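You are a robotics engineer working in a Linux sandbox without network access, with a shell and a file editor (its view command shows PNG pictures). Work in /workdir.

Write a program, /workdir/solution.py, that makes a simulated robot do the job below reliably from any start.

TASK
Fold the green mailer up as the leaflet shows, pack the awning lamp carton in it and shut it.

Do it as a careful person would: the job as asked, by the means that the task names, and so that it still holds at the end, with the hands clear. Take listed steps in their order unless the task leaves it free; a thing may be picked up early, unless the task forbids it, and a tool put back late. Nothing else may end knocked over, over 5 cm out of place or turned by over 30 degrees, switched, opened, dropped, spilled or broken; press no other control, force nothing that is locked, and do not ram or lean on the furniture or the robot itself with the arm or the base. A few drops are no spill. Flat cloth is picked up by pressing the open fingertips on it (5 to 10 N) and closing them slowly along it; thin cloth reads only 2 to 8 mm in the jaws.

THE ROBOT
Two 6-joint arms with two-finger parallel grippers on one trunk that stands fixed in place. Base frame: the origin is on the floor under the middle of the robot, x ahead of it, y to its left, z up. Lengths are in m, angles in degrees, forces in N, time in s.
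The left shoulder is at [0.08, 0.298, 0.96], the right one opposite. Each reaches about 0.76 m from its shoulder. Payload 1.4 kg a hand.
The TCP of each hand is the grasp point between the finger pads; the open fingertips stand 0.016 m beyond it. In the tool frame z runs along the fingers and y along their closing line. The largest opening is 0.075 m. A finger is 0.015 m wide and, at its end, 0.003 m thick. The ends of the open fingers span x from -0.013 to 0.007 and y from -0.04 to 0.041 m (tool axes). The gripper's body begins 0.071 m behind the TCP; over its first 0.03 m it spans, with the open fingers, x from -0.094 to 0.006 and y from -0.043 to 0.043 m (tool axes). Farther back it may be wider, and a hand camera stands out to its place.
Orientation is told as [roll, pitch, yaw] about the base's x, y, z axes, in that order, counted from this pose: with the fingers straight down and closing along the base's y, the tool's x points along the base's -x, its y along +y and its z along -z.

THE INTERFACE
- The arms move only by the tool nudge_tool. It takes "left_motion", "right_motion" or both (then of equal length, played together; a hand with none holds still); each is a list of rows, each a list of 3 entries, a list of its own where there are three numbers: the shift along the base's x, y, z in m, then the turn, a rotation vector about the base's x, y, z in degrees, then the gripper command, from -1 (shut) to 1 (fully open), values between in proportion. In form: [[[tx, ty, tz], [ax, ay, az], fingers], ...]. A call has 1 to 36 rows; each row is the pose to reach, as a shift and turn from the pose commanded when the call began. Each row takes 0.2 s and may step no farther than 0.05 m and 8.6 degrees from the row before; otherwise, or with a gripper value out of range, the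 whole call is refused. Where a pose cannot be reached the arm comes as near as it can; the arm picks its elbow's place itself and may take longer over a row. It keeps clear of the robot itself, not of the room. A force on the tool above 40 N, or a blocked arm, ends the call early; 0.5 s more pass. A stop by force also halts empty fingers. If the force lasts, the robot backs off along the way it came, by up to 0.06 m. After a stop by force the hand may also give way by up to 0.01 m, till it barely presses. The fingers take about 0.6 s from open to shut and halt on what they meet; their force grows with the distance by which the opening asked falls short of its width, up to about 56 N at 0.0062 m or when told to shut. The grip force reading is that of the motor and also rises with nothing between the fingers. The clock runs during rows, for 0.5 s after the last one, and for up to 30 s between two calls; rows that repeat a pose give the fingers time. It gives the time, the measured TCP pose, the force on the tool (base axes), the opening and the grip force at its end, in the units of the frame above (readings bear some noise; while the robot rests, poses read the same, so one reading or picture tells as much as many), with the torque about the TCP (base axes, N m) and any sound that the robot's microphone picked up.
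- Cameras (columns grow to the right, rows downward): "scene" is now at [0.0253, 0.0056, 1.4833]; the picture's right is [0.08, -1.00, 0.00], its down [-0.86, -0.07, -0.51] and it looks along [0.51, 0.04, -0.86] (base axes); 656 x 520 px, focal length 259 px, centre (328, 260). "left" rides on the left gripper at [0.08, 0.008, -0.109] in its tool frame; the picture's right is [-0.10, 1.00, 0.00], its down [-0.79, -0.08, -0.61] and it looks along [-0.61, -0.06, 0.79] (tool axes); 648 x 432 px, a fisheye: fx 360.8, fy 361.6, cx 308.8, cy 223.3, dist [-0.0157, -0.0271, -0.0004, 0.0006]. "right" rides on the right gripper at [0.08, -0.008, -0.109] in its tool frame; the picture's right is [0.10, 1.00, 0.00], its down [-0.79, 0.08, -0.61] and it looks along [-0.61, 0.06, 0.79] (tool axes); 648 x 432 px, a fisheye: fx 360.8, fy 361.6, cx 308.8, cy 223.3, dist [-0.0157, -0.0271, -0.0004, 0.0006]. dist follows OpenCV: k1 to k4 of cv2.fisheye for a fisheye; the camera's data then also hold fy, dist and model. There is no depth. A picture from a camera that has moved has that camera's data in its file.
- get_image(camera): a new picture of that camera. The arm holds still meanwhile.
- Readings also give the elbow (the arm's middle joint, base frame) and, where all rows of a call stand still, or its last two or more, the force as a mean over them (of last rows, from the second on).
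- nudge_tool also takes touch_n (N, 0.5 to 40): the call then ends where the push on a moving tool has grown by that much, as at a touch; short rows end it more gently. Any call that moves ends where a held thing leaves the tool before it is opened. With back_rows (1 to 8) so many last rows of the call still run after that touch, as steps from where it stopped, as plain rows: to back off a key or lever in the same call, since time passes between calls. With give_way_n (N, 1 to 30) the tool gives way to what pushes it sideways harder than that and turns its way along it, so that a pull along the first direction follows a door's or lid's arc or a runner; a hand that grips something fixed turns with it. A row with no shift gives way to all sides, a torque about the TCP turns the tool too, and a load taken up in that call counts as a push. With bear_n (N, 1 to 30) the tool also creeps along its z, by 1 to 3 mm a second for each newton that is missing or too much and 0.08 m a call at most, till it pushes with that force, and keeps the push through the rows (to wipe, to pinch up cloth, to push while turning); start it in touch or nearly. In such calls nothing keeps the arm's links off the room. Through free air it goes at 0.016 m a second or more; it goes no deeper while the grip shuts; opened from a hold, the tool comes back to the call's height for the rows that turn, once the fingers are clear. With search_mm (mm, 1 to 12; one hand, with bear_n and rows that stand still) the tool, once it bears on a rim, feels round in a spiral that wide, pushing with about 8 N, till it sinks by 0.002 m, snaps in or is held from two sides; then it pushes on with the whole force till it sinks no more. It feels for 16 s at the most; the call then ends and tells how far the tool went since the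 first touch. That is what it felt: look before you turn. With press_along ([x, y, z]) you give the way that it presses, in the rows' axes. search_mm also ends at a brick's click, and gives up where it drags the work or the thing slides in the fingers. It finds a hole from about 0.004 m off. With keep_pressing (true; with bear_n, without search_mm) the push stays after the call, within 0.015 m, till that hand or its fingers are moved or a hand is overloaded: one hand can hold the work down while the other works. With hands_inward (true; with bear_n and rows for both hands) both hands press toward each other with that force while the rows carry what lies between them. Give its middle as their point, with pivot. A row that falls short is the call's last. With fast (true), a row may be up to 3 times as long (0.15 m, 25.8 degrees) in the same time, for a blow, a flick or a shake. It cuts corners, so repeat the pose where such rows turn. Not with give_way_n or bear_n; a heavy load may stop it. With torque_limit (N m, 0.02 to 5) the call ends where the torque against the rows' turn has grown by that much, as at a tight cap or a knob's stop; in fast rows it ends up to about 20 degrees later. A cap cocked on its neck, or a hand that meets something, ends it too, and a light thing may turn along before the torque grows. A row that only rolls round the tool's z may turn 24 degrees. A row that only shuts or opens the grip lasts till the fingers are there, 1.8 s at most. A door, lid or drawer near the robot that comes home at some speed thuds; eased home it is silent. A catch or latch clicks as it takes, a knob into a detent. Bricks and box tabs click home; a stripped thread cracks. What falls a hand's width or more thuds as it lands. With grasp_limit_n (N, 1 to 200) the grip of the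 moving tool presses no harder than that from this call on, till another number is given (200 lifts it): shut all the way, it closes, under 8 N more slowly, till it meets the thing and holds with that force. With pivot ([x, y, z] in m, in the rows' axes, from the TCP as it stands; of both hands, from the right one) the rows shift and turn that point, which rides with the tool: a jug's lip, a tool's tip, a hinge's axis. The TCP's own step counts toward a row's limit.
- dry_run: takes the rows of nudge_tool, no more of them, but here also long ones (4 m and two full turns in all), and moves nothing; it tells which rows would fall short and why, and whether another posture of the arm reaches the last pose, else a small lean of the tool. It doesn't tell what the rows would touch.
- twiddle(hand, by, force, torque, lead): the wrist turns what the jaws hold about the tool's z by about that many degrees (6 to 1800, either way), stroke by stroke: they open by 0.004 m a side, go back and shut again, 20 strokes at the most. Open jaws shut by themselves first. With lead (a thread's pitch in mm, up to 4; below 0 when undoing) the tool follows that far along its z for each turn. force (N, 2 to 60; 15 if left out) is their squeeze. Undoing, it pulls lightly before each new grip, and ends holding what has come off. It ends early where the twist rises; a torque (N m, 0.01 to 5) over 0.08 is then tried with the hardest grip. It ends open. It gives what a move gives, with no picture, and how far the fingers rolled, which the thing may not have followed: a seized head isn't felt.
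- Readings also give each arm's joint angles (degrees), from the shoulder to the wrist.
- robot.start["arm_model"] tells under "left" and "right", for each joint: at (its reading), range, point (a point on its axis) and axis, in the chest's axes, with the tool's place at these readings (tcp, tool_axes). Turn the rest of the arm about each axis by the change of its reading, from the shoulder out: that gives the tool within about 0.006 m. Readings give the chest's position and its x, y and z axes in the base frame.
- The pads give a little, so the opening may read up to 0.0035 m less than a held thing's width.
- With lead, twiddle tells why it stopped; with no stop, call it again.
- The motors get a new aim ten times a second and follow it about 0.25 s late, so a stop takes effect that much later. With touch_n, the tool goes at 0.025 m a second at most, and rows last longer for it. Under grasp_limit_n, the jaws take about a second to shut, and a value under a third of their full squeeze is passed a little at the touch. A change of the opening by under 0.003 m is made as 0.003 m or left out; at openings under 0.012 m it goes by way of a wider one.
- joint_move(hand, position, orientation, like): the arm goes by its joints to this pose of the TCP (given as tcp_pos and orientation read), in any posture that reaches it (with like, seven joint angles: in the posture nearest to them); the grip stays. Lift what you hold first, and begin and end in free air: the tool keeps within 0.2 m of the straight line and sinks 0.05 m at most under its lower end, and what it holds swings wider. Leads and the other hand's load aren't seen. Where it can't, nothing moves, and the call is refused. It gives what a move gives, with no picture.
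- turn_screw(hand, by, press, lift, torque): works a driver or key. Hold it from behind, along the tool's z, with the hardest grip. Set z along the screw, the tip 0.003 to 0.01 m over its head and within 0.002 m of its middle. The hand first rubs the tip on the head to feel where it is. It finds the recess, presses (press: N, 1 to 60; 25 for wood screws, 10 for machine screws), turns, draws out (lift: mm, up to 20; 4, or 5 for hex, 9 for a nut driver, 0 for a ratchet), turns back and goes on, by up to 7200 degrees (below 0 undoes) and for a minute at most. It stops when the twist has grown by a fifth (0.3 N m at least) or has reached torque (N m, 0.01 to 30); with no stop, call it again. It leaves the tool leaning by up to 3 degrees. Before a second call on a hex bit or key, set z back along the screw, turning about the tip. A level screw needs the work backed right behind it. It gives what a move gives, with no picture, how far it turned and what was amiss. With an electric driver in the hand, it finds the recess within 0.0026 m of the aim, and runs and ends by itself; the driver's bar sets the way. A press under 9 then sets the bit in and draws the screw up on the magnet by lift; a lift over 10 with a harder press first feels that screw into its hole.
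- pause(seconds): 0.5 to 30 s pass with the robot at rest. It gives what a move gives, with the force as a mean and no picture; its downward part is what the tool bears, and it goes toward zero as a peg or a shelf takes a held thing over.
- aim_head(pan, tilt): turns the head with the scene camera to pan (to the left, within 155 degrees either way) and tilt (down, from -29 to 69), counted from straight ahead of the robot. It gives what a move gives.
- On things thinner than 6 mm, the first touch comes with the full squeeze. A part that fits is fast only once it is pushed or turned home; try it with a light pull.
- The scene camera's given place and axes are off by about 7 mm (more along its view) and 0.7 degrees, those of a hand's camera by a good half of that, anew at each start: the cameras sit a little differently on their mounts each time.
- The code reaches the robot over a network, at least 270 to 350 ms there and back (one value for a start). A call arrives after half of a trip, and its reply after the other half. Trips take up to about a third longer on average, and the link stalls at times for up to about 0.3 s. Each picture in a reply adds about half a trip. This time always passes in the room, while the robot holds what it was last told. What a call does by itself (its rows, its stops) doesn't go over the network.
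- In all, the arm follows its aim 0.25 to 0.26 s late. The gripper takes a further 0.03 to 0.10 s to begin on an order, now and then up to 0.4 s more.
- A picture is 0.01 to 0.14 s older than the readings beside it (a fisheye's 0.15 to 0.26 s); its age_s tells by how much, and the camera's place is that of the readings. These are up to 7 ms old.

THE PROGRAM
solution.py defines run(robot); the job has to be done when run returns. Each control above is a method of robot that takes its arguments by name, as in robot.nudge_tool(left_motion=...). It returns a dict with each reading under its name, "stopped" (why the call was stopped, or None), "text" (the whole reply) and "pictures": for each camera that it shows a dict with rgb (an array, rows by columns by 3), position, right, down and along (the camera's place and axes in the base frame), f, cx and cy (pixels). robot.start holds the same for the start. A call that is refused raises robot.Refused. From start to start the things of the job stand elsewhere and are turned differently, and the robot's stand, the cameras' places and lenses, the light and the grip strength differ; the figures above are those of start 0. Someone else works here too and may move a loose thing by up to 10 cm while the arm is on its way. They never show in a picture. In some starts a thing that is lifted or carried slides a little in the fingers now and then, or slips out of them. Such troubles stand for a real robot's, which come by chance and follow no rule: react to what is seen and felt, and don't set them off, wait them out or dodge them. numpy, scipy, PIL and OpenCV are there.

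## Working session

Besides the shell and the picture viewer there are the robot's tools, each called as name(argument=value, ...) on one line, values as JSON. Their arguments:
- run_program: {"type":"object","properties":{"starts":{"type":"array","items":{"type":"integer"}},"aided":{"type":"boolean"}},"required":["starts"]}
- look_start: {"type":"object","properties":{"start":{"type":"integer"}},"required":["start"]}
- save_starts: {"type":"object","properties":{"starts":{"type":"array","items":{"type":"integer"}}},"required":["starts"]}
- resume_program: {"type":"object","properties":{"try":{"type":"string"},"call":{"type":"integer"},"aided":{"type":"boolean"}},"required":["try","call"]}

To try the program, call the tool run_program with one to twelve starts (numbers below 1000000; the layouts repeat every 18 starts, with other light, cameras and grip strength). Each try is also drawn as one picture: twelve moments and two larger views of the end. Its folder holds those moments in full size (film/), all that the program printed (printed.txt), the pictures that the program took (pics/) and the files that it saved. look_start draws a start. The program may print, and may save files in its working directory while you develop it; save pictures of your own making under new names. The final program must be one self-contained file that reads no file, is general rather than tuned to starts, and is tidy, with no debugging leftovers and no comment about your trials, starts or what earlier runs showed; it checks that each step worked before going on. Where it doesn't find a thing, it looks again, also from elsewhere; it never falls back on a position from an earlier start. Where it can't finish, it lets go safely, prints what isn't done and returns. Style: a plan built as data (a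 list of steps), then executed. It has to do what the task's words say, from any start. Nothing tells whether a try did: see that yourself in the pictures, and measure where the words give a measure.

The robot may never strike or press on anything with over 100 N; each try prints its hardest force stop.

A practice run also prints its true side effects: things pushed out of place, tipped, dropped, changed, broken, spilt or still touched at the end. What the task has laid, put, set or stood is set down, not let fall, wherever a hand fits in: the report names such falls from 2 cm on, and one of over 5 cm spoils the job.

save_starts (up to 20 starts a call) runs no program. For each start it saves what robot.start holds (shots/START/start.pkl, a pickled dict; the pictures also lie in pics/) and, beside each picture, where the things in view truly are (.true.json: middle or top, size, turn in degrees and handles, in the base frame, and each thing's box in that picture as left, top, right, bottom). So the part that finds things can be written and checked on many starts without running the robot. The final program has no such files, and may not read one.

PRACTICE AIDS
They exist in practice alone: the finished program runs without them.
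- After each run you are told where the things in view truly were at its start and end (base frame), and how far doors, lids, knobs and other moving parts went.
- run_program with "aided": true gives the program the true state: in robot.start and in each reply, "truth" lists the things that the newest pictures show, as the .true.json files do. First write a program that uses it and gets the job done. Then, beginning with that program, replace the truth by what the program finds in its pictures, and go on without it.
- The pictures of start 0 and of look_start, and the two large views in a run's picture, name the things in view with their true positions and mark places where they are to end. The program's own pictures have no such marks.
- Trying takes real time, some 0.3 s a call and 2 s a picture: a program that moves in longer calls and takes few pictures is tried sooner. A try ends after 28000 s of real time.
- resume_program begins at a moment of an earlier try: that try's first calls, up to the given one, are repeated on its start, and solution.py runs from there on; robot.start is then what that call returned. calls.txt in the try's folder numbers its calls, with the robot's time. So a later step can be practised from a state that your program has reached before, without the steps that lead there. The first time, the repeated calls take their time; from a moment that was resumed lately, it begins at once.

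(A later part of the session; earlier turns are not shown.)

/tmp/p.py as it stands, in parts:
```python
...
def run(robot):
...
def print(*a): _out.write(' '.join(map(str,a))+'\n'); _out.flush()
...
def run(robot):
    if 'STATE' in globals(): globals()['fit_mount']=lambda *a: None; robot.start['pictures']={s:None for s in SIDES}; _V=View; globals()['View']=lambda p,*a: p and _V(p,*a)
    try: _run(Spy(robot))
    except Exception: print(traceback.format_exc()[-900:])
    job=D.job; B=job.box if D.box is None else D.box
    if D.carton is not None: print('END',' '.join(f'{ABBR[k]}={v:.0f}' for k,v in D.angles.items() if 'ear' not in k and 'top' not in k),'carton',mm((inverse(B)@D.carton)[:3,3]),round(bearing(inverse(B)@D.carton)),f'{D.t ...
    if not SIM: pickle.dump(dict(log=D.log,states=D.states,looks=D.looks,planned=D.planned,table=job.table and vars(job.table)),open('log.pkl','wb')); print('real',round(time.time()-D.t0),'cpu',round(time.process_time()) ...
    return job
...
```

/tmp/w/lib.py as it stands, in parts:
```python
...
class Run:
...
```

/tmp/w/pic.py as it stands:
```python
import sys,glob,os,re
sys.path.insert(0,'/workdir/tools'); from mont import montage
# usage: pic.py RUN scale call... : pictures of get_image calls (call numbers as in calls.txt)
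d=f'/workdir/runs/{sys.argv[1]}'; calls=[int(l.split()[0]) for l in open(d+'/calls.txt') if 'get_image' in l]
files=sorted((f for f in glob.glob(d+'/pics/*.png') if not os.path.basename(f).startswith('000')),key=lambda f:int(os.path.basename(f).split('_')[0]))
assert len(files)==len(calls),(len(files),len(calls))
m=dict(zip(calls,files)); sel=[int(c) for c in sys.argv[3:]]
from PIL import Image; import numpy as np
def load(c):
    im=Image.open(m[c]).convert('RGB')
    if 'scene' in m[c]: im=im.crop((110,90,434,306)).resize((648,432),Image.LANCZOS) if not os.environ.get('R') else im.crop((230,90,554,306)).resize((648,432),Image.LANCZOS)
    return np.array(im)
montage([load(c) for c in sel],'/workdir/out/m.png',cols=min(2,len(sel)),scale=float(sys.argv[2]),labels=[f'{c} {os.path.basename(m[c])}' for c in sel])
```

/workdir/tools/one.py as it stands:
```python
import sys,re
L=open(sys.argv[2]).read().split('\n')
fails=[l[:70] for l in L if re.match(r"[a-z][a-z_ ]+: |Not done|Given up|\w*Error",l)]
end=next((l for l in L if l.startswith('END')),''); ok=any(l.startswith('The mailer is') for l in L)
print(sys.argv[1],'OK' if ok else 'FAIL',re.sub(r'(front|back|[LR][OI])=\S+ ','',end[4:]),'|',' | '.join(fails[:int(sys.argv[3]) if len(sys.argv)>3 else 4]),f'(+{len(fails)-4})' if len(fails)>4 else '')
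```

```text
truly, at the end (base frame, m): green mailer middle [0.361, 0.153, 0.741], turned -110.0 degrees; green mailer left wall top middle [0.396, 0.252, 0.804], turned to 93.2 degrees (shut 90.0, open 0.0); green mailer left outer wall middle [0.397, 0.255, 0.773], turned to 89.6 degrees (shut 90.0, open 0.0); green mailer left inner wall middle [0.395, 0.248, 0.773], turned to 86.1 degrees (shut 90.0, open 0.0); green mailer left lid wing middle [0.392, 0.239, 0.779], turned to 103.0 degrees (shut 90.0, open 0.0); green mailer front wall middle [0.298, 0.176, 0.773], turned to 89.4 degrees (shut 90.0, open 0.0); green mailer lid middle [0.361, 0.152, 0.802], turned to 91.5 degrees (shut 90.0, open 0.0); drill bit middle [0.415, -0.16, 0.743], turned -7.0 degrees
truly, parts that move: green mailer left outer wall turns from 90 (shut) to 0 (open) degrees: 0 at the start, -0.1 to 95.5 on the way, 89.6 at the end; green mailer left back ear turns from 90 (shut) to 0 (open) degrees: 0 at the start, 0 to 172 on the way, 89.6 at the end; green mailer left wall top turns from 90 (shut) to 0 (open) degrees: 0 at the start, -1.1 to 98 on the way, 93.2 at the end; green mailer back wall turns from 90 (shut) to 0 (open) degrees: -0 at the start, -0.5 to 91.2 on the way, 90.6 at the end; green mailer left inner wall turns from 90 (shut) to 0 (open) degrees: 0 at the start, 0 to 110.1 on the way, 86.1 at the end; green mailer left front ear turns from 90 (shut) to 0 (open) degrees: -0 at the start, -48.5 to 172 on the way, 89.6 at the end; green mailer left lid wing turns from 90 (shut) to 0 (open) degrees: 0 at the start, 0 to 172 on the way, 103 at the end; green mailer front wall turns from 90 (shut) to 0 (open) degrees: 0 at the start, 0 to 152 on the way, 89.4 at the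 end

start 150: the program ran to its end; ended at 1106 s after 488 calls; force stops 0; side effects: none; picture: runs/044_start150/film.png
truly, at the start (base frame, m): green mailer middle [0.261, 0.07, 0.741], turned -108.0 degrees; awning lamp carton middle [0.536, -0.078, 0.759], turned -94.0 degrees; green mailer inside top [0.265, 0.069, 0.743], turned -108.0 degrees; green mailer front wall middle [0.168, 0.101, 0.742], turned to 0.0 degrees (shut 90.0, open 0.0); green mailer left outer wall middle [0.305, 0.203, 0.742], turned to -0.0 degrees (shut 90.0, open 0.0); green mailer left front ear middle [0.212, 0.228, 0.742], turned to -0.0 degrees (shut 90.0, open 0.0); green mailer back wall middle [0.354, 0.039, 0.741], turned to -0.0 degrees (shut 90.0, open 0.0); green mailer left wall top middle [0.316, 0.236, 0.742], turned to -0.0 degrees (shut 90.0, open 0.0); green mailer left back ear middle [0.395, 0.167, 0.741], turned to 0.0 degrees (shut 90.0, open 0.0); green mailer left inner wall middle [0.327, 0.268, 0.742], turned to -0.0 degrees (shut 90.0, open 0.0); green mailer right outer wall middle [0.217, -0.063, 0.741], turned to 0.0 degrees (shut 90.0, open 0.0); green mailer right front ear middle [0.127, -0.028, 0.741], turned to 0.0 degrees (shut 90.0, open 0.0); green mailer right back ear middle [0.31, -0.089, 0.741], turned to 0.0 degrees (shut 90.0, open 0.0); green mailer right wall top middle [0.206, -0.096, 0.742], turned to -0.0 degrees (shut 90.0, open 0.0); green mailer lid middle [0.445, 0.008, 0.741], turned to -0.0 degrees (shut 90.0, open 0.0); green mailer left lid wing middle [0.485, 0.122, 0.741], turned to 0.0 degrees (shut 90.0, open 0.0)
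truly, at the end (base frame, m): green mailer left wall top middle [0.4, 0.228, 0.804], turned to 93.7 degrees (shut 90.0, open 0.0); green mailer left outer wall middle [0.401, 0.231, 0.773], turned to 89.6 degrees (shut 90.0, open 0.0); green mailer left inner wall middle [0.399, 0.224, 0.773], turned to 85.6 degrees (shut 90.0, open 0.0); green mailer left lid wing middle [0.395, 0.215, 0.779], turned to 103.0 degrees (shut 90.0, open 0.0); green mailer front wall middle [0.296, 0.158, 0.773], turned to 89.4 degrees (shut 90.0, open 0.0); green mailer lid middle [0.358, 0.131, 0.802], turned to 91.3 degrees (shut 90.0, open 0.0); drill bit middle [0.415, -0.21, 0.743], turned -7.0 degrees
truly, parts that move: green mailer front wall turns from 90 (shut) to 0 (open) degrees: 0 at the start, 0 to 145.8 on the way, 89.4 at the end; green mailer left outer wall turns from 90 (shut) to 0 (open) degrees: -0 at the start, -0.1 to 93.9 on the way, 89.6 at the end; green mailer left front ear turns from 90 (shut) to 0 (open) degrees: -0 at the start, -26.3 to 172 on the way, 89.6 at the end; green mailer back wall turns from 90 (shut) to 0 (open) degrees: -0 at the start, -0.5 to 91.2 on the way, 90.8 at the end; green mailer left wall top turns from 90 (shut) to 0 (open) degrees: -0 at the start, -0.2 to 99 on the way, 93.7 at the end; green mailer left back ear turns from 90 (shut) to 0 (open) degrees: 0 at the start, 0 to 171.9 on the way, 89.6 at the end; green mailer left inner wall turns from 90 (shut) to 0 (open) degrees: -0 at the start, -0 to 108.5 on the way, 85.6 at the end; green mailer right outer wall turns from 90 (shut) to 0 (open) degrees: 0 at the start, 0 to 94.3 on the way, 89.6 at the end

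start 151: the program ran to its end; ended at 1023 s after 455 calls; force stops 0; side effects: none; picture: runs/044_start151/film.png
truly, at the start (base frame, m): green mailer middle [0.347, 0.2, 0.741], turned -88.0 degrees; awning lamp carton middle [0.774, -0.127, 0.756], turned -43.0 degrees; green mailer inside top [0.351, 0.2, 0.743], turned -88.0 degrees; green mailer left front ear middle [0.245, 0.33, 0.741], turned to -0.0 degrees (shut 90.0, open 0.0); green mailer left outer wall middle [0.341, 0.34, 0.741], turned to 0.0 degrees (shut 90.0, open 0.0); green mailer front wall middle [0.249, 0.196, 0.741], turned to 0.0 degrees (shut 90.0, open 0.0); green mailer left wall top middle [0.34, 0.375, 0.741], turned to 0.0 degrees (shut 90.0, open 0.0); green mailer left inner wall middle [0.338, 0.409, 0.741], turned to 0.0 degrees (shut 90.0, open 0.0); green mailer left back ear middle [0.438, 0.339, 0.741], turned to 0.0 degrees (shut 90.0, open 0.0); green mailer back wall middle [0.445, 0.204, 0.741], turned to -0.0 degrees (shut 90.0, open 0.0); green mailer right front ear middle [0.256, 0.061, 0.741], turned to -0.0 degrees (shut 90.0, open 0.0); green mailer right outer wall middle [0.353, 0.06, 0.741], turned to 0.0 degrees (shut 90.0, open 0.0); green mailer left lid wing middle [0.538, 0.329, 0.741], turned to 0.0 degrees (shut 90.0, open 0.0); green mailer right wall top middle [0.355, 0.025, 0.741], turned to 0.0 degrees (shut 90.0, open 0.0); green mailer right back ear middle [0.449, 0.069, 0.741], turned to 0.0 degrees (shut 90.0, open 0.0); green mailer lid middle [0.541, 0.208, 0.741], turned to -0.0 degrees (shut 90.0, open 0.0)
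truly, at the end (base frame, m): green mailer middle [0.361, 0.137, 0.741], turned -111.0 degrees; green mailer left wall top middle [0.399, 0.235, 0.804], turned to 93.5 degrees (shut 90.0, open 0.0); green mailer left outer wall middle [0.4, 0.238, 0.773], turned to 89.6 degrees (shut 90.0, open 0.0); green mailer left inner wall middle [0.398, 0.232, 0.773], turned to 85.8 degrees (shut 90.0, open 0.0); green mailer left lid wing middle [0.394, 0.223, 0.779], turned to 103.0 degrees (shut 90.0, open 0.0); green mailer front wall middle [0.299, 0.161, 0.773], turned to 89.4 degrees (shut 90.0, open 0.0); green mailer lid middle [0.362, 0.137, 0.802], turned to 91.5 degrees (shut 90.0, open 0.0)
truly, parts that move: green mailer left front ear turns from 90 (shut) to 0 (open) degrees: -0 at the start, -30.4 to 172 on the way, 89.6 at the end; green mailer left outer wall turns from 90 (shut) to 0 (open) degrees: 0 at the start, 0 to 94.9 on the way, 89.6 at the end; green mailer front wall turns from 90 (shut) to 0 (open) degrees: 0 at the start, 0 to 147.5 on the way, 89.4 at the end; green mailer left wall top turns from 90 (shut) to 0 (open) degrees: 0 at the start, -0.2 to 99.5 on the way, 93.5 at the end; green mailer left inner wall turns from 90 (shut) to 0 (open) degrees: 0 at the start, 0 to 108.9 on the way, 85.8 at the end; green mailer left back ear turns from 90 (shut) to 0 (open) degrees: 0 at the start, 0 to 172 on the way, 89.6 at the end; green mailer back wall turns from 90 (shut) to 0 (open) degrees: -0 at the start, -0.5 to 91.2 on the way, 90.6 at the end; green mailer right front ear turns from 90 (shut) to 0 (open) degrees: -0 at the start, -30.4 to 172 on the way, 89.6 at the end

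start 154: the program ran to its end; ended at 1082 s after 474 calls; force stops 0; side effects: none; picture: runs/044_start154/film.png
truly, at the start (base frame, m): green mailer middle [0.277, 0.268, 0.741], turned -63.0 degrees; awning lamp carton middle [0.519, 0.036, 0.756], turned 37.0 degrees; green mailer inside top [0.281, 0.27, 0.743], turned -63.0 degrees; green mailer back wall middle [0.365, 0.313, 0.741], turned to -0.0 degrees (shut 90.0, open 0.0); green mailer left back ear middle [0.301, 0.432, 0.741], turned to 0.0 degrees (shut 90.0, open 0.0); green mailer lid middle [0.45, 0.357, 0.741], turned to -0.0 degrees (shut 90.0, open 0.0); green mailer left lid wing middle [0.396, 0.465, 0.741], turned to 0.0 degrees (shut 90.0, open 0.0); green mailer left outer wall middle [0.213, 0.392, 0.741], turned to 0.0 degrees (shut 90.0, open 0.0); green mailer left wall top middle [0.197, 0.423, 0.741], turned to 0.0 degrees (shut 90.0, open 0.0); green mailer left inner wall middle [0.181, 0.454, 0.741], turned to 0.0 degrees (shut 90.0, open 0.0); green mailer right back ear middle [0.425, 0.193, 0.741], turned to 0.0 degrees (shut 90.0, open 0.0); green mailer front wall middle [0.191, 0.223, 0.741], turned to 0.0 degrees (shut 90.0, open 0.0); green mailer tuck flap middle [0.533, 0.4, 0.741], turned to -0.0 degrees (shut 90.0, open 0.0); green mailer left front ear middle [0.13, 0.343, 0.741], turned to -0.0 degrees (shut 90.0, open 0.0); green mailer right lid wing middle [0.507, 0.251, 0.741], turned to 0.0 degrees (shut 90.0, open 0.0); green mailer right outer wall middle [0.342, 0.143, 0.741], turned to 0.0 degrees (shut 90.0, open 0.0)
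truly, at the end (base frame, m): green mailer middle [0.383, 0.248, 0.741], turned -98.0 degrees; awning lamp carton middle [0.364, -0.232, 0.756], turned 0.0 degrees; green mailer inside top [0.387, 0.248, 0.743], turned -98.0 degrees; green mailer left inner wall middle [0.406, 0.421, 0.816], turned to 16.3 degrees (shut 90.0, open 0.0); green mailer left wall top middle [0.404, 0.404, 0.787], turned to 1.1 degrees (shut 90.0, open 0.0); green mailer left front ear middle [0.359, 0.357, 0.773], turned to 90.4 degrees (shut 90.0, open 0.0); green mailer left outer wall middle [0.4, 0.378, 0.763], turned to 43.2 degrees (shut 90.0, open 0.0); green mailer front wall middle [0.316, 0.257, 0.773], turned to 88.0 degrees (shut 90.0, open 0.0); green mailer left back ear middle [0.463, 0.344, 0.784], turned to 88.2 degrees (shut 90.0, open 0.0); green mailer left lid wing middle [0.556, 0.347, 0.833], turned to 0.1 degrees (shut 90.0, open 0.0); green mailer back wall middle [0.471, 0.236, 0.764], turned to 45.4 degrees (shut 90.0, open 0.0); green mailer right front ear middle [0.331, 0.149, 0.773], turned to 88.7 degrees (shut 90.0, open 0.0); green mailer lid middle [0.539, 0.227, 0.832], turned to -1.0 degrees (shut 90.0, open 0.0); green mailer right inner wall middle [0.366, 0.124, 0.811], turned to 67.7 degrees (shut 90.0, open 0.0)
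truly, parts that move: green mailer back wall turns from 90 (shut) to 0 (open) degrees: -0 at the start, -0.5 to 90.4 on the way, 45.4 at the end; green mailer left back ear turns from 90 (shut) to 0 (open) degrees: 0 at the start, 0 to 170 on the way, 88.2 at the end; green mailer lid turns from 90 (shut) to 0 (open) degrees: -0 at the start, -1.3 to 2.2 on the way, -1 at the end; green mailer left lid wing turns from 90 (shut) to 0 (open) degrees: 0 at the start, 0 to 0.1 on the way, 0.1 at the end; green mailer left outer wall turns from 90 (shut) to 0 (open) degrees: 0 at the start, 0 to 95.5 on the way, 43.2 at the end; green mailer left wall top turns from 90 (shut) to 0 (open) degrees: 0 at the start, -0.9 to 10 on the way, 1.1 at the end; green mailer left inner wall turns from 90 (shut) to 0 (open) degrees: 0 at the start, 0 to 39.1 on the way, 16.3 at the end; green mailer right back ear turns from 90 (shut) to 0 (open) degrees: 0 at the start, 0 to 172 on the way, 82.5 at the end

start 155: the program ran to its end; ended at 1167 s after 519 calls; force stops 0; side effects: none; picture: runs/044_start155/film.png
truly, at the start (base frame, m): green mailer middle [0.288, 0.057, 0.741], turned -103.0 degrees; awning lamp carton middle [0.482, -0.116, 0.759], turned -83.0 degrees; green mailer inside top [0.291, 0.056, 0.743], turned -103.0 degrees; green mailer left outer wall middle [0.319, 0.194, 0.742], turned to -0.0 degrees (shut 90.0, open 0.0); green mailer left wall top middle [0.327, 0.228, 0.742], turned to -0.0 degrees (shut 90.0, open 0.0); green mailer left front ear middle [0.224, 0.211, 0.742], turned to -0.0 degrees (shut 90.0, open 0.0); green mailer left back ear middle [0.412, 0.167, 0.741], turned to 0.0 degrees (shut 90.0, open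 0.0); green mailer front wall middle [0.192, 0.08, 0.742], turned to 0.0 degrees (shut 90.0, open 0.0); green mailer back wall middle [0.383, 0.035, 0.741], turned to -0.0 degrees (shut 90.0, open 0.0); green mailer left inner wall middle [0.335, 0.261, 0.742], turned to -0.0 degrees (shut 90.0, open 0.0); green mailer left lid wing middle [0.506, 0.131, 0.741], turned to 0.0 degrees (shut 90.0, open 0.0); green mailer lid middle [0.477, 0.013, 0.741], turned to -0.0 degrees (shut 90.0, open 0.0); green mailer right outer wall middle [0.256, -0.079, 0.741], turned to 0.0 degrees (shut 90.0, open 0.0); green mailer right front ear middle [0.163, -0.052, 0.741], turned to 0.0 degrees (shut 90.0, open 0.0); green mailer right back ear middle [0.351, -0.096, 0.741], turned to 0.0 degrees (shut 90.0, open 0.0); green mailer right wall top middle [0.248, -0.113, 0.741], turned to -0.0 degrees (shut 90.0, open 0.0)
truly, at the end (base frame, m): green mailer middle [0.414, 0.115, 0.741], turned -103.0 degrees; awning lamp carton middle [0.408, 0.113, 0.759], turned -117.0 degrees; green mailer left wall top middle [0.437, 0.218, 0.805], turned to 87.2 degrees (shut 90.0, open 0.0); green mailer left lid wing middle [0.431, 0.205, 0.822], turned to 102.9 degrees (shut 90.0, open 0.0); green mailer left outer wall middle [0.437, 0.221, 0.773], turned to 89.6 degrees (shut 90.0, open 0.0); drill bit middle [0.415, -0.21, 0.743], turned -7.0 degrees; green mailer left inner wall middle [0.436, 0.214, 0.774], turned to 92.1 degrees (shut 90.0, open 0.0); green mailer tuck flap middle [0.346, 0.13, 0.866], turned to 54.3 degrees (shut 90.0, open 0.0)
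truly, parts that move: green mailer left outer wall turns from 90 (shut) to 0 (open) degrees: -0 at the start, -0 to 98.5 on the way, 89.6 at the end; green mailer left wall top turns from 90 (shut) to 0 (open) degrees: -0 at the start, -0.3 to 96.8 on the way, 87.2 at the end; green mailer left front ear turns from 90 (shut) to 0 (open) degrees: -0 at the start, -69.1 to 172 on the way, 89.6 at the end; green mailer left back ear turns from 90 (shut) to 0 (open) degrees: 0 at the start, 0 to 172 on the way, 89.6 at the end; green mailer front wall turns from 90 (shut) to 0 (open) degrees: 0 at the start, 0 to 158.2 on the way, 90.8 at the end; green mailer back wall turns from 90 (shut) to 0 (open) degrees: -0 at the start, -0.5 to 91.2 on the way, 91.2 at the end; green mailer left inner wall turns from 90 (shut) to 0 (open) degrees: -0 at the start, -0 to 107.6 on the way, 92.1 at the end; green mailer left lid wing turns from 90 (shut) to 0 (open) degrees: 0 at the start, 0 to 172 on the way, 102.9 at the end

start 156: the program ran to its end; ended at 987 s after 454 calls; force stops 0; side effects: none; picture: runs/044_start156/film.png
truly, at the start (base frame, m): green mailer middle [0.322, 0.23, 0.741], turned -70.0 degrees; awning lamp carton middle [0.543, 0.039, 0.756], turned -152.0 degrees; green mailer inside top [0.326, 0.232, 0.743], turned -70.0 degrees; green mailer left outer wall middle [0.275, 0.362, 0.741], turned to 0.0 degrees (shut 90.0, open 0.0); green mailer left back ear middle [0.367, 0.39, 0.741], turned to 0.0 degrees (shut 90.0, open 0.0); green mailer left wall top middle [0.263, 0.395, 0.741], turned to 0.0 degrees (shut 90.0, open 0.0); green mailer back wall middle [0.414, 0.264, 0.741], turned to -0.0 degrees (shut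 90.0, open 0.0); green mailer left inner wall middle [0.251, 0.427, 0.741], turned to 0.0 degrees (shut 90.0, open 0.0); green mailer left front ear middle [0.185, 0.324, 0.741], turned to -0.0 degrees (shut 90.0, open 0.0); green mailer front wall middle [0.23, 0.197, 0.741], turned to 0.0 degrees (shut 90.0, open 0.0); green mailer left lid wing middle [0.466, 0.41, 0.741], turned to 0.0 degrees (shut 90.0, open 0.0); green mailer lid middle [0.505, 0.296, 0.741], turned to -0.0 degrees (shut 90.0, open 0.0); green mailer right outer wall middle [0.37, 0.099, 0.741], turned to 0.0 degrees (shut 90.0, open 0.0); green mailer right back ear middle [0.459, 0.136, 0.741], turned to 0.0 degrees (shut 90.0, open 0.0); green mailer right front ear middle [0.277, 0.071, 0.741], turned to -0.0 degrees (shut 90.0, open 0.0); green mailer right wall top middle [0.382, 0.066, 0.741], turned to 0.0 degrees (shut 90.0, open 0.0)
truly, at the end (base frame, m): green mailer left wall top middle [0.389, 0.243, 0.804], turned to 93.4 degrees (shut 90.0, open 0.0); green mailer left outer wall middle [0.39, 0.246, 0.773], turned to 89.6 degrees (shut 90.0, open 0.0); green mailer left inner wall middle [0.388, 0.24, 0.773], turned to 85.9 degrees (shut 90.0, open 0.0); green mailer left lid wing middle [0.384, 0.231, 0.779], turned to 103.0 degrees (shut 90.0, open 0.0); green mailer front wall middle [0.288, 0.171, 0.773], turned to 89.4 degrees (shut 90.0, open 0.0); green mailer lid middle [0.35, 0.145, 0.802], turned to 91.4 degrees (shut 90.0, open 0.0)
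truly, parts that move: green mailer left outer wall turns from 90 (shut) to 0 (open) degrees: 0 at the start, -0.1 to 97.6 on the way, 89.6 at the end; green mailer left back ear turns from 90 (shut) to 0 (open) degrees: 0 at the start, 0 to 172 on the way, 89.6 at the end; green mailer left wall top turns from 90 (shut) to 0 (open) degrees: 0 at the start, -0.2 to 98.8 on the way, 93.4 at the end; green mailer back wall turns from 90 (shut) to 0 (open) degrees: -0 at the start, -0.5 to 91.2 on the way, 90.6 at the end; green mailer left inner wall turns from 90 (shut) to 0 (open) degrees: 0 at the start, 0 to 108.7 on the way, 85.9 at the end; green mailer left front ear turns from 90 (shut) to 0 (open) degrees: -0 at the start, -24.6 to 172 on the way, 89.6 at the end; green mailer front wall turns from 90 (shut) to 0 (open) degrees: 0 at the start, 0 to 145.2 on the way, 89.4 at the end; green mailer left lid wing turns from 90 (shut) to 0 (open) degrees: 0 at the start, 0 to 172 on the way, 103 at the end

start 157: the program ran to its end; ended at 1049 s after 458 calls; force stops 0; side effects: none; picture: runs/044_start157/film.png
truly, at the start (base frame, m): green mailer middle [0.307, 0.184, 0.741], turned -85.0 degrees; awning lamp carton middle [0.704, -0.133, 0.756], turned 59.0 degrees; green mailer inside top [0.311, 0.184, 0.743], turned -85.0 degrees; green mailer left back ear middle [0.392, 0.326, 0.741], turned to 0.0 degrees (shut 90.0, open 0.0); green mailer left outer wall middle [0.295, 0.323, 0.741], turned to 0.0 degrees (shut 90.0, open 0.0); green mailer left wall top middle [0.292, 0.358, 0.741], turned to 0.0 degrees (shut 90.0, open 0.0); green mailer left inner wall middle [0.289, 0.392, 0.741], turned to 0.0 degrees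 (shut 90.0, open 0.0); green mailer back wall middle [0.405, 0.192, 0.741], turned to -0.0 degrees (shut 90.0, open 0.0); green mailer left lid wing middle [0.492, 0.321, 0.741], turned to 0.0 degrees (shut 90.0, open 0.0); green mailer left front ear middle [0.199, 0.31, 0.741], turned to -0.0 degrees (shut 90.0, open 0.0); green mailer lid middle [0.501, 0.201, 0.741], turned to -0.0 degrees (shut 90.0, open 0.0); green mailer front wall middle [0.21, 0.175, 0.741], turned to 0.0 degrees (shut 90.0, open 0.0); green mailer right back ear middle [0.415, 0.058, 0.741], turned to 0.0 degrees (shut 90.0, open 0.0); green mailer tuck flap middle [0.593, 0.209, 0.741], turned to -0.0 degrees (shut 90.0, open 0.0); green mailer right outer wall middle [0.319, 0.044, 0.741], turned to 0.0 degrees (shut 90.0, open 0.0); green mailer right lid wing middle [0.513, 0.081, 0.741], turned to 0.0 degrees (shut 90.0, open 0.0)
truly, at the end (base frame, m): green mailer middle [0.363, 0.153, 0.741], turned -110.0 degrees; green mailer left wall top middle [0.4, 0.251, 0.805], turned to 90.2 degrees (shut 90.0, open 0.0); green mailer left outer wall middle [0.401, 0.254, 0.773], turned to 89.6 degrees (shut 90.0, open 0.0); green mailer left inner wall middle [0.399, 0.248, 0.773], turned to 89.1 degrees (shut 90.0, open 0.0); green mailer left lid wing middle [0.396, 0.238, 0.779], turned to 102.9 degrees (shut 90.0, open 0.0); green mailer front wall middle [0.301, 0.176, 0.773], turned to 89.4 degrees (shut 90.0, open 0.0); green mailer tuck flap middle [0.304, 0.175, 0.772], turned to 88.1 degrees (shut 90.0, open 0.0); green mailer lid middle [0.364, 0.152, 0.802], turned to 91.5 degrees (shut 90.0, open 0.0)
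truly, parts that move: green mailer left back ear turns from 90 (shut) to 0 (open) degrees: 0 at the start, 0 to 170.9 on the way, 89.6 at the end; green mailer left outer wall turns from 90 (shut) to 0 (open) degrees: 0 at the start, 0 to 94.8 on the way, 89.6 at the end; green mailer left wall top turns from 90 (shut) to 0 (open) degrees: 0 at the start, -0.1 to 99 on the way, 90.2 at the end; green mailer left inner wall turns from 90 (shut) to 0 (open) degrees: 0 at the start, 0 to 110.4 on the way, 89.1 at the end; green mailer back wall turns from 90 (shut) to 0 (open) degrees: -0 at the start, -0.5 to 91.2 on the way, 90.6 at the end; green mailer left lid wing turns from 90 (shut) to 0 (open) degrees: 0 at the start, 0 to 172 on the way, 102.9 at the end; green mailer left front ear turns from 90 (shut) to 0 (open) degrees: -0 at the start, -28.9 to 172 on the way, 89.6 at the end; green mailer lid turns from 90 (shut) to 0 (open) degrees: -0 at the start, -21.5 to 91.5 on the way, 91.5 at the end

start 158: the program ran to its end; ended at 1252 s after 571 calls; force stops 0; side effects: spare awning lamp broken; spare mailer lid is still touched; picture: runs/044_start158/film.png
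truly, at the start (base frame, m): green mailer middle [0.248, 0.164, 0.741], turned -89.0 degrees; awning lamp carton middle [0.602, -0.141, 0.756], turned 173.0 degrees; green mailer inside top [0.252, 0.164, 0.743], turned -89.0 degrees; green mailer left back ear middle [0.343, 0.3, 0.741], turned to 0.0 degrees (shut 90.0, open 0.0); green mailer back wall middle [0.346, 0.166, 0.741], turned to -0.0 degrees (shut 90.0, open 0.0); green mailer left outer wall middle [0.246, 0.304, 0.741], turned to 0.0 degrees (shut 90.0, open 0.0); green mailer left wall top middle [0.246, 0.339, 0.741], turned to 0.0 degrees (shut 90.0, open 0.0); green mailer left lid wing middle [0.442, 0.287, 0.741], turned to 0.0 degrees (shut 90.0, open 0.0); green mailer lid middle [0.442, 0.167, 0.741], turned to -0.0 degrees (shut 90.0, open 0.0); green mailer left inner wall middle [0.245, 0.374, 0.741], turned to 0.0 degrees (shut 90.0, open 0.0); green mailer left front ear middle [0.15, 0.298, 0.741], turned to -0.0 degrees (shut 90.0, open 0.0); green mailer front wall middle [0.15, 0.163, 0.741], turned to 0.0 degrees (shut 90.0, open 0.0); green mailer right back ear middle [0.346, 0.031, 0.741], turned to 0.0 degrees (shut 90.0, open 0.0); green mailer right outer wall middle [0.25, 0.024, 0.741], turned to 0.0 degrees (shut 90.0, open 0.0); green mailer right lid wing middle [0.446, 0.046, 0.741], turned to 0.0 degrees (shut 90.0, open 0.0); green mailer tuck flap middle [0.535, 0.168, 0.741], turned to -0.0 degrees (shut 90.0, open 0.0)
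truly, at the end (base frame, m): green mailer middle [0.302, -0.029, 0.825], turned -149.0 degrees; awning lamp carton middle [0.184, 0.388, 0.756], turned -73.0 degrees; green mailer inside top [0.3, -0.026, 0.825], turned -149.0 degrees; green mailer tuck flap middle [0.179, 0.175, 0.755], turned to 17.2 degrees (shut 90.0, open 0.0); green mailer left lid wing middle [0.324, 0.158, 0.766], turned to 38.9 degrees (shut 90.0, open 0.0); green mailer back wall middle [0.264, 0.034, 0.82], turned to 88.9 degrees (shut 90.0, open 0.0); green mailer left back ear middle [0.368, 0.065, 0.811], turned to 89.6 degrees (shut 90.0, open 0.0); green mailer lid middle [0.225, 0.099, 0.78], turned to -57.2 degrees (shut 90.0, open 0.0); green mailer left inner wall middle [0.383, 0.033, 0.797], turned to 86.8 degrees (shut 90.0, open 0.0); green mailer left outer wall middle [0.389, 0.037, 0.797], turned to 89.6 degrees (shut 90.0, open 0.0); green mailer front wall middle [0.329, -0.072, 0.771], turned to 90.4 degrees (shut 90.0, open 0.0); green mailer right inner wall middle [0.21, -0.072, 0.794], turned to 87.2 degrees (shut 90.0, open 0.0); green mailer right outer wall middle [0.204, -0.075, 0.794], turned to 89.6 degrees (shut 90.0, open 0.0); drill bit middle [0.414, -0.135, 0.743], turned 4.0 degrees
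truly, parts that move: green mailer left back ear turns from 90 (shut) to 0 (open) degrees: 0 at the start, 0 to 172 on the way, 89.6 at the end; green mailer back wall turns from 90 (shut) to 0 (open) degrees: -0 at the start, -0.5 to 91.2 on the way, 88.9 at the end; green mailer left outer wall turns from 90 (shut) to 0 (open) degrees: 0 at the start, 0 to 96.8 on the way, 89.6 at the end; green mailer left wall top turns from 90 (shut) to 0 (open) degrees: 0 at the start, -0.4 to 97.7 on the way, 92.6 at the end; green mailer left lid wing turns from 90 (shut) to 0 (open) degrees: 0 at the start, 0 to 172 on the way, 38.9 at the end; green mailer lid turns from 90 (shut) to 0 (open) degrees: -0 at the start, -85.4 to 12.6 on the way, -57.2 at the end; green mailer left inner wall turns from 90 (shut) to 0 (open) degrees: 0 at the start, 0 to 111.4 on the way, 86.8 at the end; green mailer left front ear turns from 90 (shut) to 0 (open) degrees: -0 at the start, -27.9 to 172 on the way, 89.6 at the end

start 160: the program ran to its end; ended at 1331 s after 615 calls; force stops 1, the hardest at 40 N; side effects: spare awning lamp was dropped, not set down; awning lamp carton was let fall 6 cm into its place; picture: runs/044_start160/film.png
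truly, at the start (base frame, m): green mailer middle [0.32, 0.164, 0.741], turned -64.0 degrees; awning lamp carton middle [0.633, -0.252, 0.756], turned -169.0 degrees; green mailer inside top [0.324, 0.166, 0.743], turned -64.0 degrees; green mailer back wall middle [0.409, 0.207, 0.741], turned to -0.0 degrees (shut 90.0, open 0.0); green mailer left back ear middle [0.348, 0.328, 0.741], turned to 0.0 degrees (shut 90.0, open 0.0); green mailer lid middle [0.495, 0.249, 0.741], turned to -0.0 degrees (shut 90.0, open 0.0); green mailer left outer wall middle [0.259, 0.29, 0.741], turned to 0.0 degrees (shut 90.0, open 0.0); green mailer left lid wing middle [0.444, 0.358, 0.741], turned to 0.0 degrees (shut 90.0, open 0.0); green mailer left wall top middle [0.244, 0.321, 0.741], turned to 0.0 degrees (shut 90.0, open 0.0); green mailer right back ear middle [0.466, 0.085, 0.741], turned to 0.0 degrees (shut 90.0, open 0.0); green mailer front wall middle [0.232, 0.121, 0.741], turned to 0.0 degrees (shut 90.0, open 0.0); green mailer right outer wall middle [0.382, 0.038, 0.741], turned to 0.0 degrees (shut 90.0, open 0.0); green mailer right lid wing middle [0.549, 0.142, 0.741], turned to 0.0 degrees (shut 90.0, open 0.0); green mailer left inner wall middle [0.229, 0.352, 0.741], turned to 0.0 degrees (shut 90.0, open 0.0); green mailer left front ear middle [0.174, 0.243, 0.741], turned to -0.0 degrees (shut 90.0, open 0.0); green mailer tuck flap middle [0.578, 0.29, 0.741], turned to -0.0 degrees (shut 90.0, open 0.0)
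truly, at the end (base frame, m): green mailer middle [0.319, 0.296, 0.808], turned 173.0 degrees; awning lamp carton middle [0.265, 0.115, 0.773], turned 9.0 degrees; green mailer inside top [0.319, 0.294, 0.804], turned 173.0 degrees; green mailer front wall middle [0.315, 0.266, 0.875], turned to 90.6 degrees (shut 90.0, open 0.0); green mailer right outer wall middle [0.207, 0.278, 0.808], turned to 89.6 degrees (shut 90.0, open 0.0); green mailer right wall top middle [0.207, 0.247, 0.809], turned to 91.5 degrees (shut 90.0, open 0.0); green mailer back wall middle [0.315, 0.263, 0.742], turned to 90.7 degrees (shut 90.0, open 0.0); green mailer left inner wall middle [0.416, 0.252, 0.808], turned to 85.8 degrees (shut 90.0, open 0.0); green mailer left outer wall middle [0.423, 0.251, 0.808], turned to 89.6 degrees (shut 90.0, open 0.0); green mailer left wall top middle [0.415, 0.22, 0.809], turned to 93.5 degrees (shut 90.0, open 0.0); green mailer right lid wing middle [0.21, 0.178, 0.766], turned to 100.2 degrees (shut 90.0, open 0.0); green mailer lid middle [0.303, 0.168, 0.742], turned to -2.5 degrees (shut 90.0, open 0.0); drill bit middle [0.465, -0.21, 0.743], turned -7.0 degrees; green mailer left lid wing middle [0.394, 0.154, 0.765], turned to 102.8 degrees (shut 90.0, open 0.0)
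truly, parts that move: green mailer back wall turns from 90 (shut) to 0 (open) degrees: -0 at the start, -0.3 to 91.2 on the way, 90.7 at the end; green mailer left back ear turns from 90 (shut) to 0 (open) degrees: 0 at the start, 0 to 172 on the way, 89.6 at the end; green mailer lid turns from 90 (shut) to 0 (open) degrees: -0 at the start, -19.6 to 8.6 on the way, -2.5 at the end; green mailer left outer wall turns from 90 (shut) to 0 (open) degrees: 0 at the start, 0 to 95.8 on the way, 89.6 at the end; green mailer left lid wing turns from 90 (shut) to 0 (open) degrees: 0 at the start, 0 to 172 on the way, 102.8 at the end; green mailer left wall top turns from 90 (shut) to 0 (open) degrees: 0 at the start, -1.3 to 99.3 on the way, 93.5 at the end; green mailer right back ear turns from 90 (shut) to 0 (open) degrees: 0 at the start, 0 to 172 on the way, 89.6 at the end; green mailer front wall turns from 90 (shut) to 0 (open) degrees: 0 at the start, 0 to 158.3 on the way, 90.6 at the end
```

```bash
cd /workdir
for s in 144 145 146 149 150 151 154 155 156 157 158 160; do python3 tools/one.py $s runs/044_start$s/log.txt | cut -c1-420; done; cat /tmp/batch.txt | cut -c1-250 | grep -v " OK " 
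```

```text
144 OK lid=92 LW=103 flap=88 RW=103 carton [2,-9,19] 163 957s |  
145 OK RW=91 LW=103 lid=91 flap=89 carton [-2,14,19] -17 981s | fold_wing: the left wing has slipped 
146 OK LW=103 lid=92 flap=88 RW=103 carton [7,-3,19] -16 976s | fold_wing: the right wing has slipped 
149 OK LW=103 lid=92 flap=88 RW=103 carton [1,7,19] 165 991s | set_aside: the jaws have missed the carton | fold_wing: the right wing has slipped 
150 OK lid=91 LW=103 RW=103 flap=88 carton [4,-4,19] -15 1106s | raise the front wall: raise_front has not worked | fold_wing: the right wing has slipped 
151 OK LW=103 lid=92 RW=103 flap=88 carton [0,-1,19] 163 1023s | fold_wing: the right wing has slipped 
154 FAIL lid=-1 LW=0 flap=1 RW=0 carton [478,48,16] 98 1082s | lock_wall: the right tabs have not clicked | lock_wall: the right tabs have not clicked | roll the far side wall in: lock_wall has not worked | lock_wall: the right tabs have not clicked (+6)
155 FAIL LW=103 lid=56 RW=103 flap=54 carton [3,-5,19] -14 1167s | drag: the left hand was stopped | fold_wing: the right wing has slipped | shut the lid: close_lid has not worked | close_lid: something has been moved (+3)
156 OK LW=103 lid=91 flap=88 RW=103 carton [3,-1,19] -5 987s | set_aside: the carton has slipped from the jaws 
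157 OK LW=103 lid=92 flap=88 RW=103 carton [4,-3,19] 163 1049s | fold_wing: the right wing has slipped 
158 FAIL LW=39 lid=-57 RW=119 flap=17 carton [-114,-418,16] 76 1251s | set_front: the front wall is blocked | roll the far side wall in: set_front has not worked | fold_wing: the right wing has slipped | pack: the carton has slipped from the jaws (+18)
160 FAIL lid=-2 LW=103 RW=100 flap=40 carton [32,186,33] -164 1331s | fold_wing: the right wing has slipped | pack: the carton has slipped from the jaws | pack the carton: pack has not worked | pack: something has been moved (+9)
1 FAIL lid=-8 flap=60 LW=105 RW=102 carton [334,-178,16] -151 1026s | drag: the mailer has slipped from the jaws | fold_wing: the right wing has slipped | pack: the right hand was stopped | pack: the right hand was stopped (+13)
3 FAIL lid=0 flap=-0 LW=1 RW=0 carton [431,78,16] 61 180s | drag: the jaws have missed the card | drag: the jaws have missed the card | lay the blank out and start its side panels: drag has not worked | drag: the jaws have missed the card (+6)
4 FAIL lid=0 flap=-0 LW=0 RW=0 carton [153,416,16] 32 160s | drag: the jaws have missed the card | drag: the jaws have missed the card | lay the blank out and start its side panels: drag has not worked | drag: the jaws have missed the card (+6)
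9 FAIL lid=-3 flap=2 LW=-2 RW=-0 carton [429,209,16] 38 644s | stand_back: the left hand was stopped | set_front: the front wall is blocked | roll the far side wall in: set_front has not worked | hold_front: the jaws have missed the card (+6)
15 FAIL lid=-4 flap=4 LW=-3 RW=1 carton [358,-164,16] 147 775s | stand_back: the left hand was stopped | lock_wall: the right inner wall has not gone down | lock_wall: the right inner wall has not gone down | roll the far side wall in: lock_wall has 
```

```bash
cd /workdir; echo "-- 158"; awk '/STAGE 12/,/STAGE 13/' runs/044_start158/log.txt | cut -c1-200 | head -44; echo "-- 160"; awk '/STAGE 12/,/STAGE 13/' runs/044_start160/log.txt | cut -c1-200 | head -60
```

```text
-- 158
STAGE 12 pack the carton
== pack r [425] 934s @352,145,-106  
      packing 0.002
    look 426 r [578,130] box[3,13]-1 carton[0,2]-1  
  taken [430] 944s @352,145,-106 r[217,323,14]w51 
      travel spare -0.017 [np.float64(0.034), np.float64(0.017)]
    look 432 r [0,3,0,2,269,69,273,70] box[-3,13]-2 RI:93/87 MOVED
      travel spare -0.021 [np.float64(0.012), np.float64(-0.05)]
   TEXT 436 the left upper arm leant on something, up to 23 N stopped in row 13 (right hand): the arm was blocked (forearm on the other arm)
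      travel spare -0.003 [np.float64(0.01), np.float64(0.061)]
    look 438 r [18,0,7,0,130,0,164,0,127,0] box[-23,-122]+90 lid:-15/8 RI:93/87 MOVED
pack: the carton has slipped from the jaws
   TEXT 441 heard: crack
    look 441 r [214,99,247,99,213,99] box[-22,-122]+90 carton[563,-26]+90 lid:-16/8 RI:93/87 
== pack r [443] 981s @271,207,179 tilt(71, 62)  lid=8 flap=59
      packing -0.003
    look 444 r [167,137,199,140,201,140] box[-20,-122]+89 carton[558,-15]-90 lid:-3/8 RI:93/87 
  taken [448] 993s @270,207,179 tilt(71, 62) r[-120,282,12]w46 
      travel spare -0.006 [np.float64(0.051), np.float64(0.01)]
    look 450 r [36,0,28,0,82,0,80,0,85,0] box[-9,-58]+106 lid:1/9 flap:81/58 RI:93/87 MOVED
    look 454 r [9,80,10,78,10,81,36,0,100,14] box[-13,-32]-1 lid:29/1 flap:81/58 RI:93/87 MOVED
      travel spare -0.014 [np.float64(-0.009), np.float64(-0.123)]
   TEXT 458 right hand SHORT: row 5 (row 5: the arm would meet the robot's body; short by 0.021 m and 6.0 degrees)
pack: the carton has slipped from the jaws
    look 459 r [100,69,80,87,80,91] box[-36,-64]-10 carton[97,-43]+10 lid:54/6 flap:64/52 RI:93/87 MOVED
== pack r [461] 1030s @323,95,-162 tilt(113, 86)  flap=52
      packing -0.027
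      aside -0.025
      option 80 -0.012
    look 463 r [75,49,74,48,68,79] box[-33,-54]-4 carton[83,-39]+1 lid:70/-13 flap:40/56 RI:93/87 
   TEXT 466 right hand SHORT: row 5 (row 5: the arm would meet the robot's body; short by 0.014 m and 1.0 degrees)
pack: the right hand was stopped
    look 467 r [34,70,127,41,116,45,118,47] box[-47,-75]-8 carton[116,-63]+6 lid:78/-23 flap:35/45 RI:93/87 
== pack r [469] 1045s @317,72,-165 tilt(133, 92)  lid=-23 flap=45
      packing -0.022
      aside -0.021
      option 80 -0.008
    look 471 r [57,54,59,46,59,46,195,46,197,46,203,46] box[-58,-47]-90 carton[433,-177]+88 lid:91/-35 flap:36/44 RI:93/87 MOVED
pack: something has been moved
    look 474 r [119,48] box[-66,-53]-94 carton[471,-178]-87 lid:92/-22 flap:36/43 RI:93/87 
== pack r [476] 1058s @327,64,-165 tilt(134, 92)  
      packing -0.023
   TEXT 477 right hand SHORT: row 5 (row 5: the arm would meet the robot's body; short by 0.005 m and 4.0 degrees)
   TEXT 478 right hand SHORT: row 2 (row 2: the arm would meet the robot's body; short by 0.007 m and 4.0 degrees)
-- 160
STAGE 12 pack the carton
== pack r [406] 885s @370,145,-109  
      packing 0.002
    look 407 r [613,131] box[0,0]+1 carton[6,3]-1 LI:90/86 RI:93/88 
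  taken [411] 895s @370,145,-109 r[291,375,13]w51 
      travel spare -0.017 [np.float64(0.033), np.float64(0.018)]
    look 413 r [0,0,0,2,452,136] box[1,-1]+1 LI:90/86 RI:93/88 MOVED
      travel spare -0.121 [np.float64(0.006), np.float64(-0.192)]
    look 417 r [0,6,32,4,176,106] box[3,-2]+1 RI:93/88 MOVED
      travel spare -0.045 [np.float64(-0.038), np.float64(-0.148)]
   TEXT 421 right hand SHORT: row 6 (row 6: the arm would meet the robot's body; short by 0.028 m and 4.0 degrees)
pack: the carton has slipped from the jaws
    look 422 r [153,170] box[2,-1]+1 carton[3,-1]-1 RI:93/88 
== pack r [424] 935s @341,376,170  
      packing -0.287
      aside 0.016
    look 425 r [196,134] box[3,-2]+1 carton[5,1]-1 RI:93/88 
  taken [429] 954s @341,376,170 r[55,209,12]w58 
    look 431 r [290,125] box[3,-2]+1 RI:93/88 
  set [434] 966s @341,376,170 r[-104,647,12]w50 
    look 435 r [419,292] box[3,-2]+1 carton[-3,6]+0 RI:93/88 
== pack r [437] 969s @341,376,170  
      packing -0.289
      aside 0.028
    look 438 r [410,292] box[3,-2]+1 carton[-3,5]+0 RI:93/88 
  taken [442] 979s @341,376,170 r[-108,645,5]w49 
    look 444 r [291,105] box[3,-2]+1 RI:93/88 
  set [447] 988s @341,376,170 r[-107,648,4]w49 
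    look 448 r [411,290] box[3,-2]+1 carton[-4,6]-1 RI:93/88 
== pack r [450] 990s @341,376,170  
      packing -0.289
      aside 0.028
    look 451 r [407,288] box[3,-2]+1 carton[-3,4]-1 RI:93/88 
  taken [455] 1001s @341,376,170 r[-108,645,3]w50 
    look 457 r [293,80] box[3,-2]+1 RI:93/88 
  set [460] 1010s @341,376,170 r[-108,648,3]w50 
    look 461 r [417,290] box[3,-2]+1 carton[-3,5]-0 RI:93/88 
== pack r [463] 1012s @341,376,170  
      packing -0.289
      aside 0.028
    look 464 r [411,297] box[3,-2]+1 carton[-3,4]-0 RI:93/88 
  taken [468] 1022s @341,376,170 r[-111,648,4]w50 
    look 470 r [292,96] box[3,-3]+1 RI:93/88 
  set [473] 1031s @341,376,170 r[-109,648,4]w50 
    look 474 r [414,287] box[3,-3]+1 carton[-4,4]-1 RI:93/88 
pack the carton: pack has not worked
  RECOVER [476] 1034s @341,376,170 r[-113,646,63]w62 
    look 478  [460] box[3,-3]+1 carton[-4,4]-1 RI:93/88 
      option 36 -0.062
      travel spare -0.026 [np.float64(0.028), np.float64(-0.062)]
  astray [480] 1049s @329,306,170 tilt(90, 66)  lid=-2
      option 36 -0.149
      travel spare -0.08 [np.float64(0.051), np.float64(-0.149)]
   TEXT 482 right hand SHORT: row 29 (row 29: the arm would meet the other arm; short by 0.033 m and 8.0 degrees)
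    look 483 lr [144,44,52,147,45,55,150,45,54,169,46,53,210,59,56,155,58,69] box[-11,86]+66 carton[364,432]-65 lid:53/-2 LI:90/86 flap:6/55 RI:93/88 MOVED
== pack r [486] 1074s @329,306,170 tilt(90, 66)  
      packing -0.014
      aside 0.028
    look 487 r [167,253,185,250,228,220,230,217,229,216] box[38,147]-1 carton[136,-74]+1 lid:40/-2 LI:90/86 flap:2/55 RI:93/88 MOVED
pack: something has been moved
```

```bash
cd /workdir; python3 - <<'E'
import subprocess
subprocess.run('R=1 python3 /tmp/w/pic.py 044_start160 0.75 408 414 415 418',shell=True)
E
cat > /tmp/w/dev2.py <<'E'
exec(open('/tmp/w/lib.py').read())
for n,a,b in ((160,406,421),(158,425,440)):
  R=Run(f'044_start{n}')
  for c in range(a,b):
    e=R.log[c]; t={x['name']:x for x in e['r'].get('truth') or []}; m=t.get('green mailer')
    print(n,c,e['name'][:5],len(e['kw'].get('right_motion',[])),e['r'].get('right_tcp_pos'),e['r'].get('right_orientation'),m and (m['centre'],m['yaw'],m['tilt']))
E
python3 /tmp/w/dev2.py
```

```text
160 406 nudge 0 [0.2517, -0.0722, 0.9049] [14.0, -20.6, -8.8] ([0.37, 0.145, 0.741], -109.0, 0)
160 407 nudge 12 [0.6202, -0.2585, 0.8296] [1.2, -32.1, 8.9] ([0.37, 0.145, 0.741], -109.0, 0)
160 408 get_i 0 None None ([0.37, 0.145, 0.741], -109.0, 0)
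160 409 get_i 0 None None ([0.37, 0.145, 0.741], -109.0, 0)
160 410 nudge 6 [0.6181, -0.2556, 0.7667] [1.5, -31.2, 9.0] ([0.37, 0.145, 0.741], -109.0, 0)
160 411 nudge 3 [0.6194, -0.2549, 0.7654] [1.8, -31.6, 8.6] ([0.37, 0.145, 0.741], -109.0, 0)
160 412 nudge 9 [0.6128, -0.2557, 0.7969] [2.0, -29.4, 8.5] ([0.37, 0.145, 0.741], -109.0, 0)
160 413 nudge 19 [0.3254, 0.1459, 0.8605] [1.7, -31.6, 52.9] ([0.36, 0.311, 0.741], -151.0, 0)
160 414 get_i 0 None None ([0.36, 0.311, 0.741], -151.0, 0)
160 415 get_i 0 None None ([0.36, 0.311, 0.741], -151.0, 0)
160 416 nudge 8 [0.3252, 0.1421, 0.8673] [1.4, -29.9, 53.2] ([0.36, 0.311, 0.741], -151.0, 0)
160 417 nudge 12 [0.2926, 0.2342, 0.8379] [3.3, -31.7, 9.4] ([0.341, 0.376, 0.741], 170.0, 0)
160 418 get_i 0 None None ([0.341, 0.376, 0.741], 170.0, 0)
160 419 get_i 0 None None ([0.341, 0.376, 0.741], 170.0, 0)
160 420 nudge 8 [0.2887, 0.2196, 0.8303] [-0.1, -30.2, 10.6] ([0.341, 0.376, 0.741], 170.0, 0)
158 425 nudge 0 [0.2439, -0.0755, 0.9074] [14.2, -20.1, -8.0] ([0.352, 0.145, 0.741], -106.0, 0)
158 426 nudge 11 [0.5923, -0.1405, 0.8301] [1.8, -31.9, -11.9] ([0.352, 0.145, 0.741], -106.0, 0)
158 427 get_i 0 None None ([0.352, 0.145, 0.741], -106.0, 0)
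158 428 get_i 0 None None ([0.352, 0.145, 0.741], -106.0, 0)
158 429 nudge 6 [0.5912, -0.1383, 0.7697] [2.0, -31.2, -9.6] ([0.352, 0.145, 0.741], -106.0, 0)
158 430 nudge 3 [0.5919, -0.1384, 0.7671] [2.3, -31.6, -9.4] ([0.352, 0.145, 0.741], -106.0, 0)
158 431 nudge 9 [0.5858, -0.1411, 0.7994] [0.8, -29.2, -8.7] ([0.352, 0.145, 0.741], -106.0, 0)
158 432 nudge 19 [0.3102, 0.1441, 0.8535] [2.9, -30.7, 55.1] ([0.276, 0.269, 0.741], -122.0, 0)
158 433 get_i 0 None None ([0.276, 0.269, 0.742], -122.0, 0)
158 434 get_i 0 None None ([0.276, 0.269, 0.742], -122.0, 0)
158 435 nudge 8 [0.31, 0.1415, 0.8588] [2.6, -29.7, 55.5] ([0.277, 0.269, 0.741], -123.0, 0)
158 436 nudge 15 [0.1753, 0.2511, 0.9332] [6.6, -31.7, 41.0] ([0.276, 0.215, 0.812], -179.0, 67)
158 437 nudge 8 [0.1739, 0.2427, 0.943] [5.4, -30.5, 41.6] ([0.273, 0.212, 0.803], -177.0, 68)
158 438 nudge 18 [0.389, -0.0634, 0.8516] [-1.2, -29.6, -25.5] ([0.271, 0.208, 0.804], 179.0, 71)
158 439 get_i 0 None None ([0.271, 0.208, 0.804], 179.0, 71)
```

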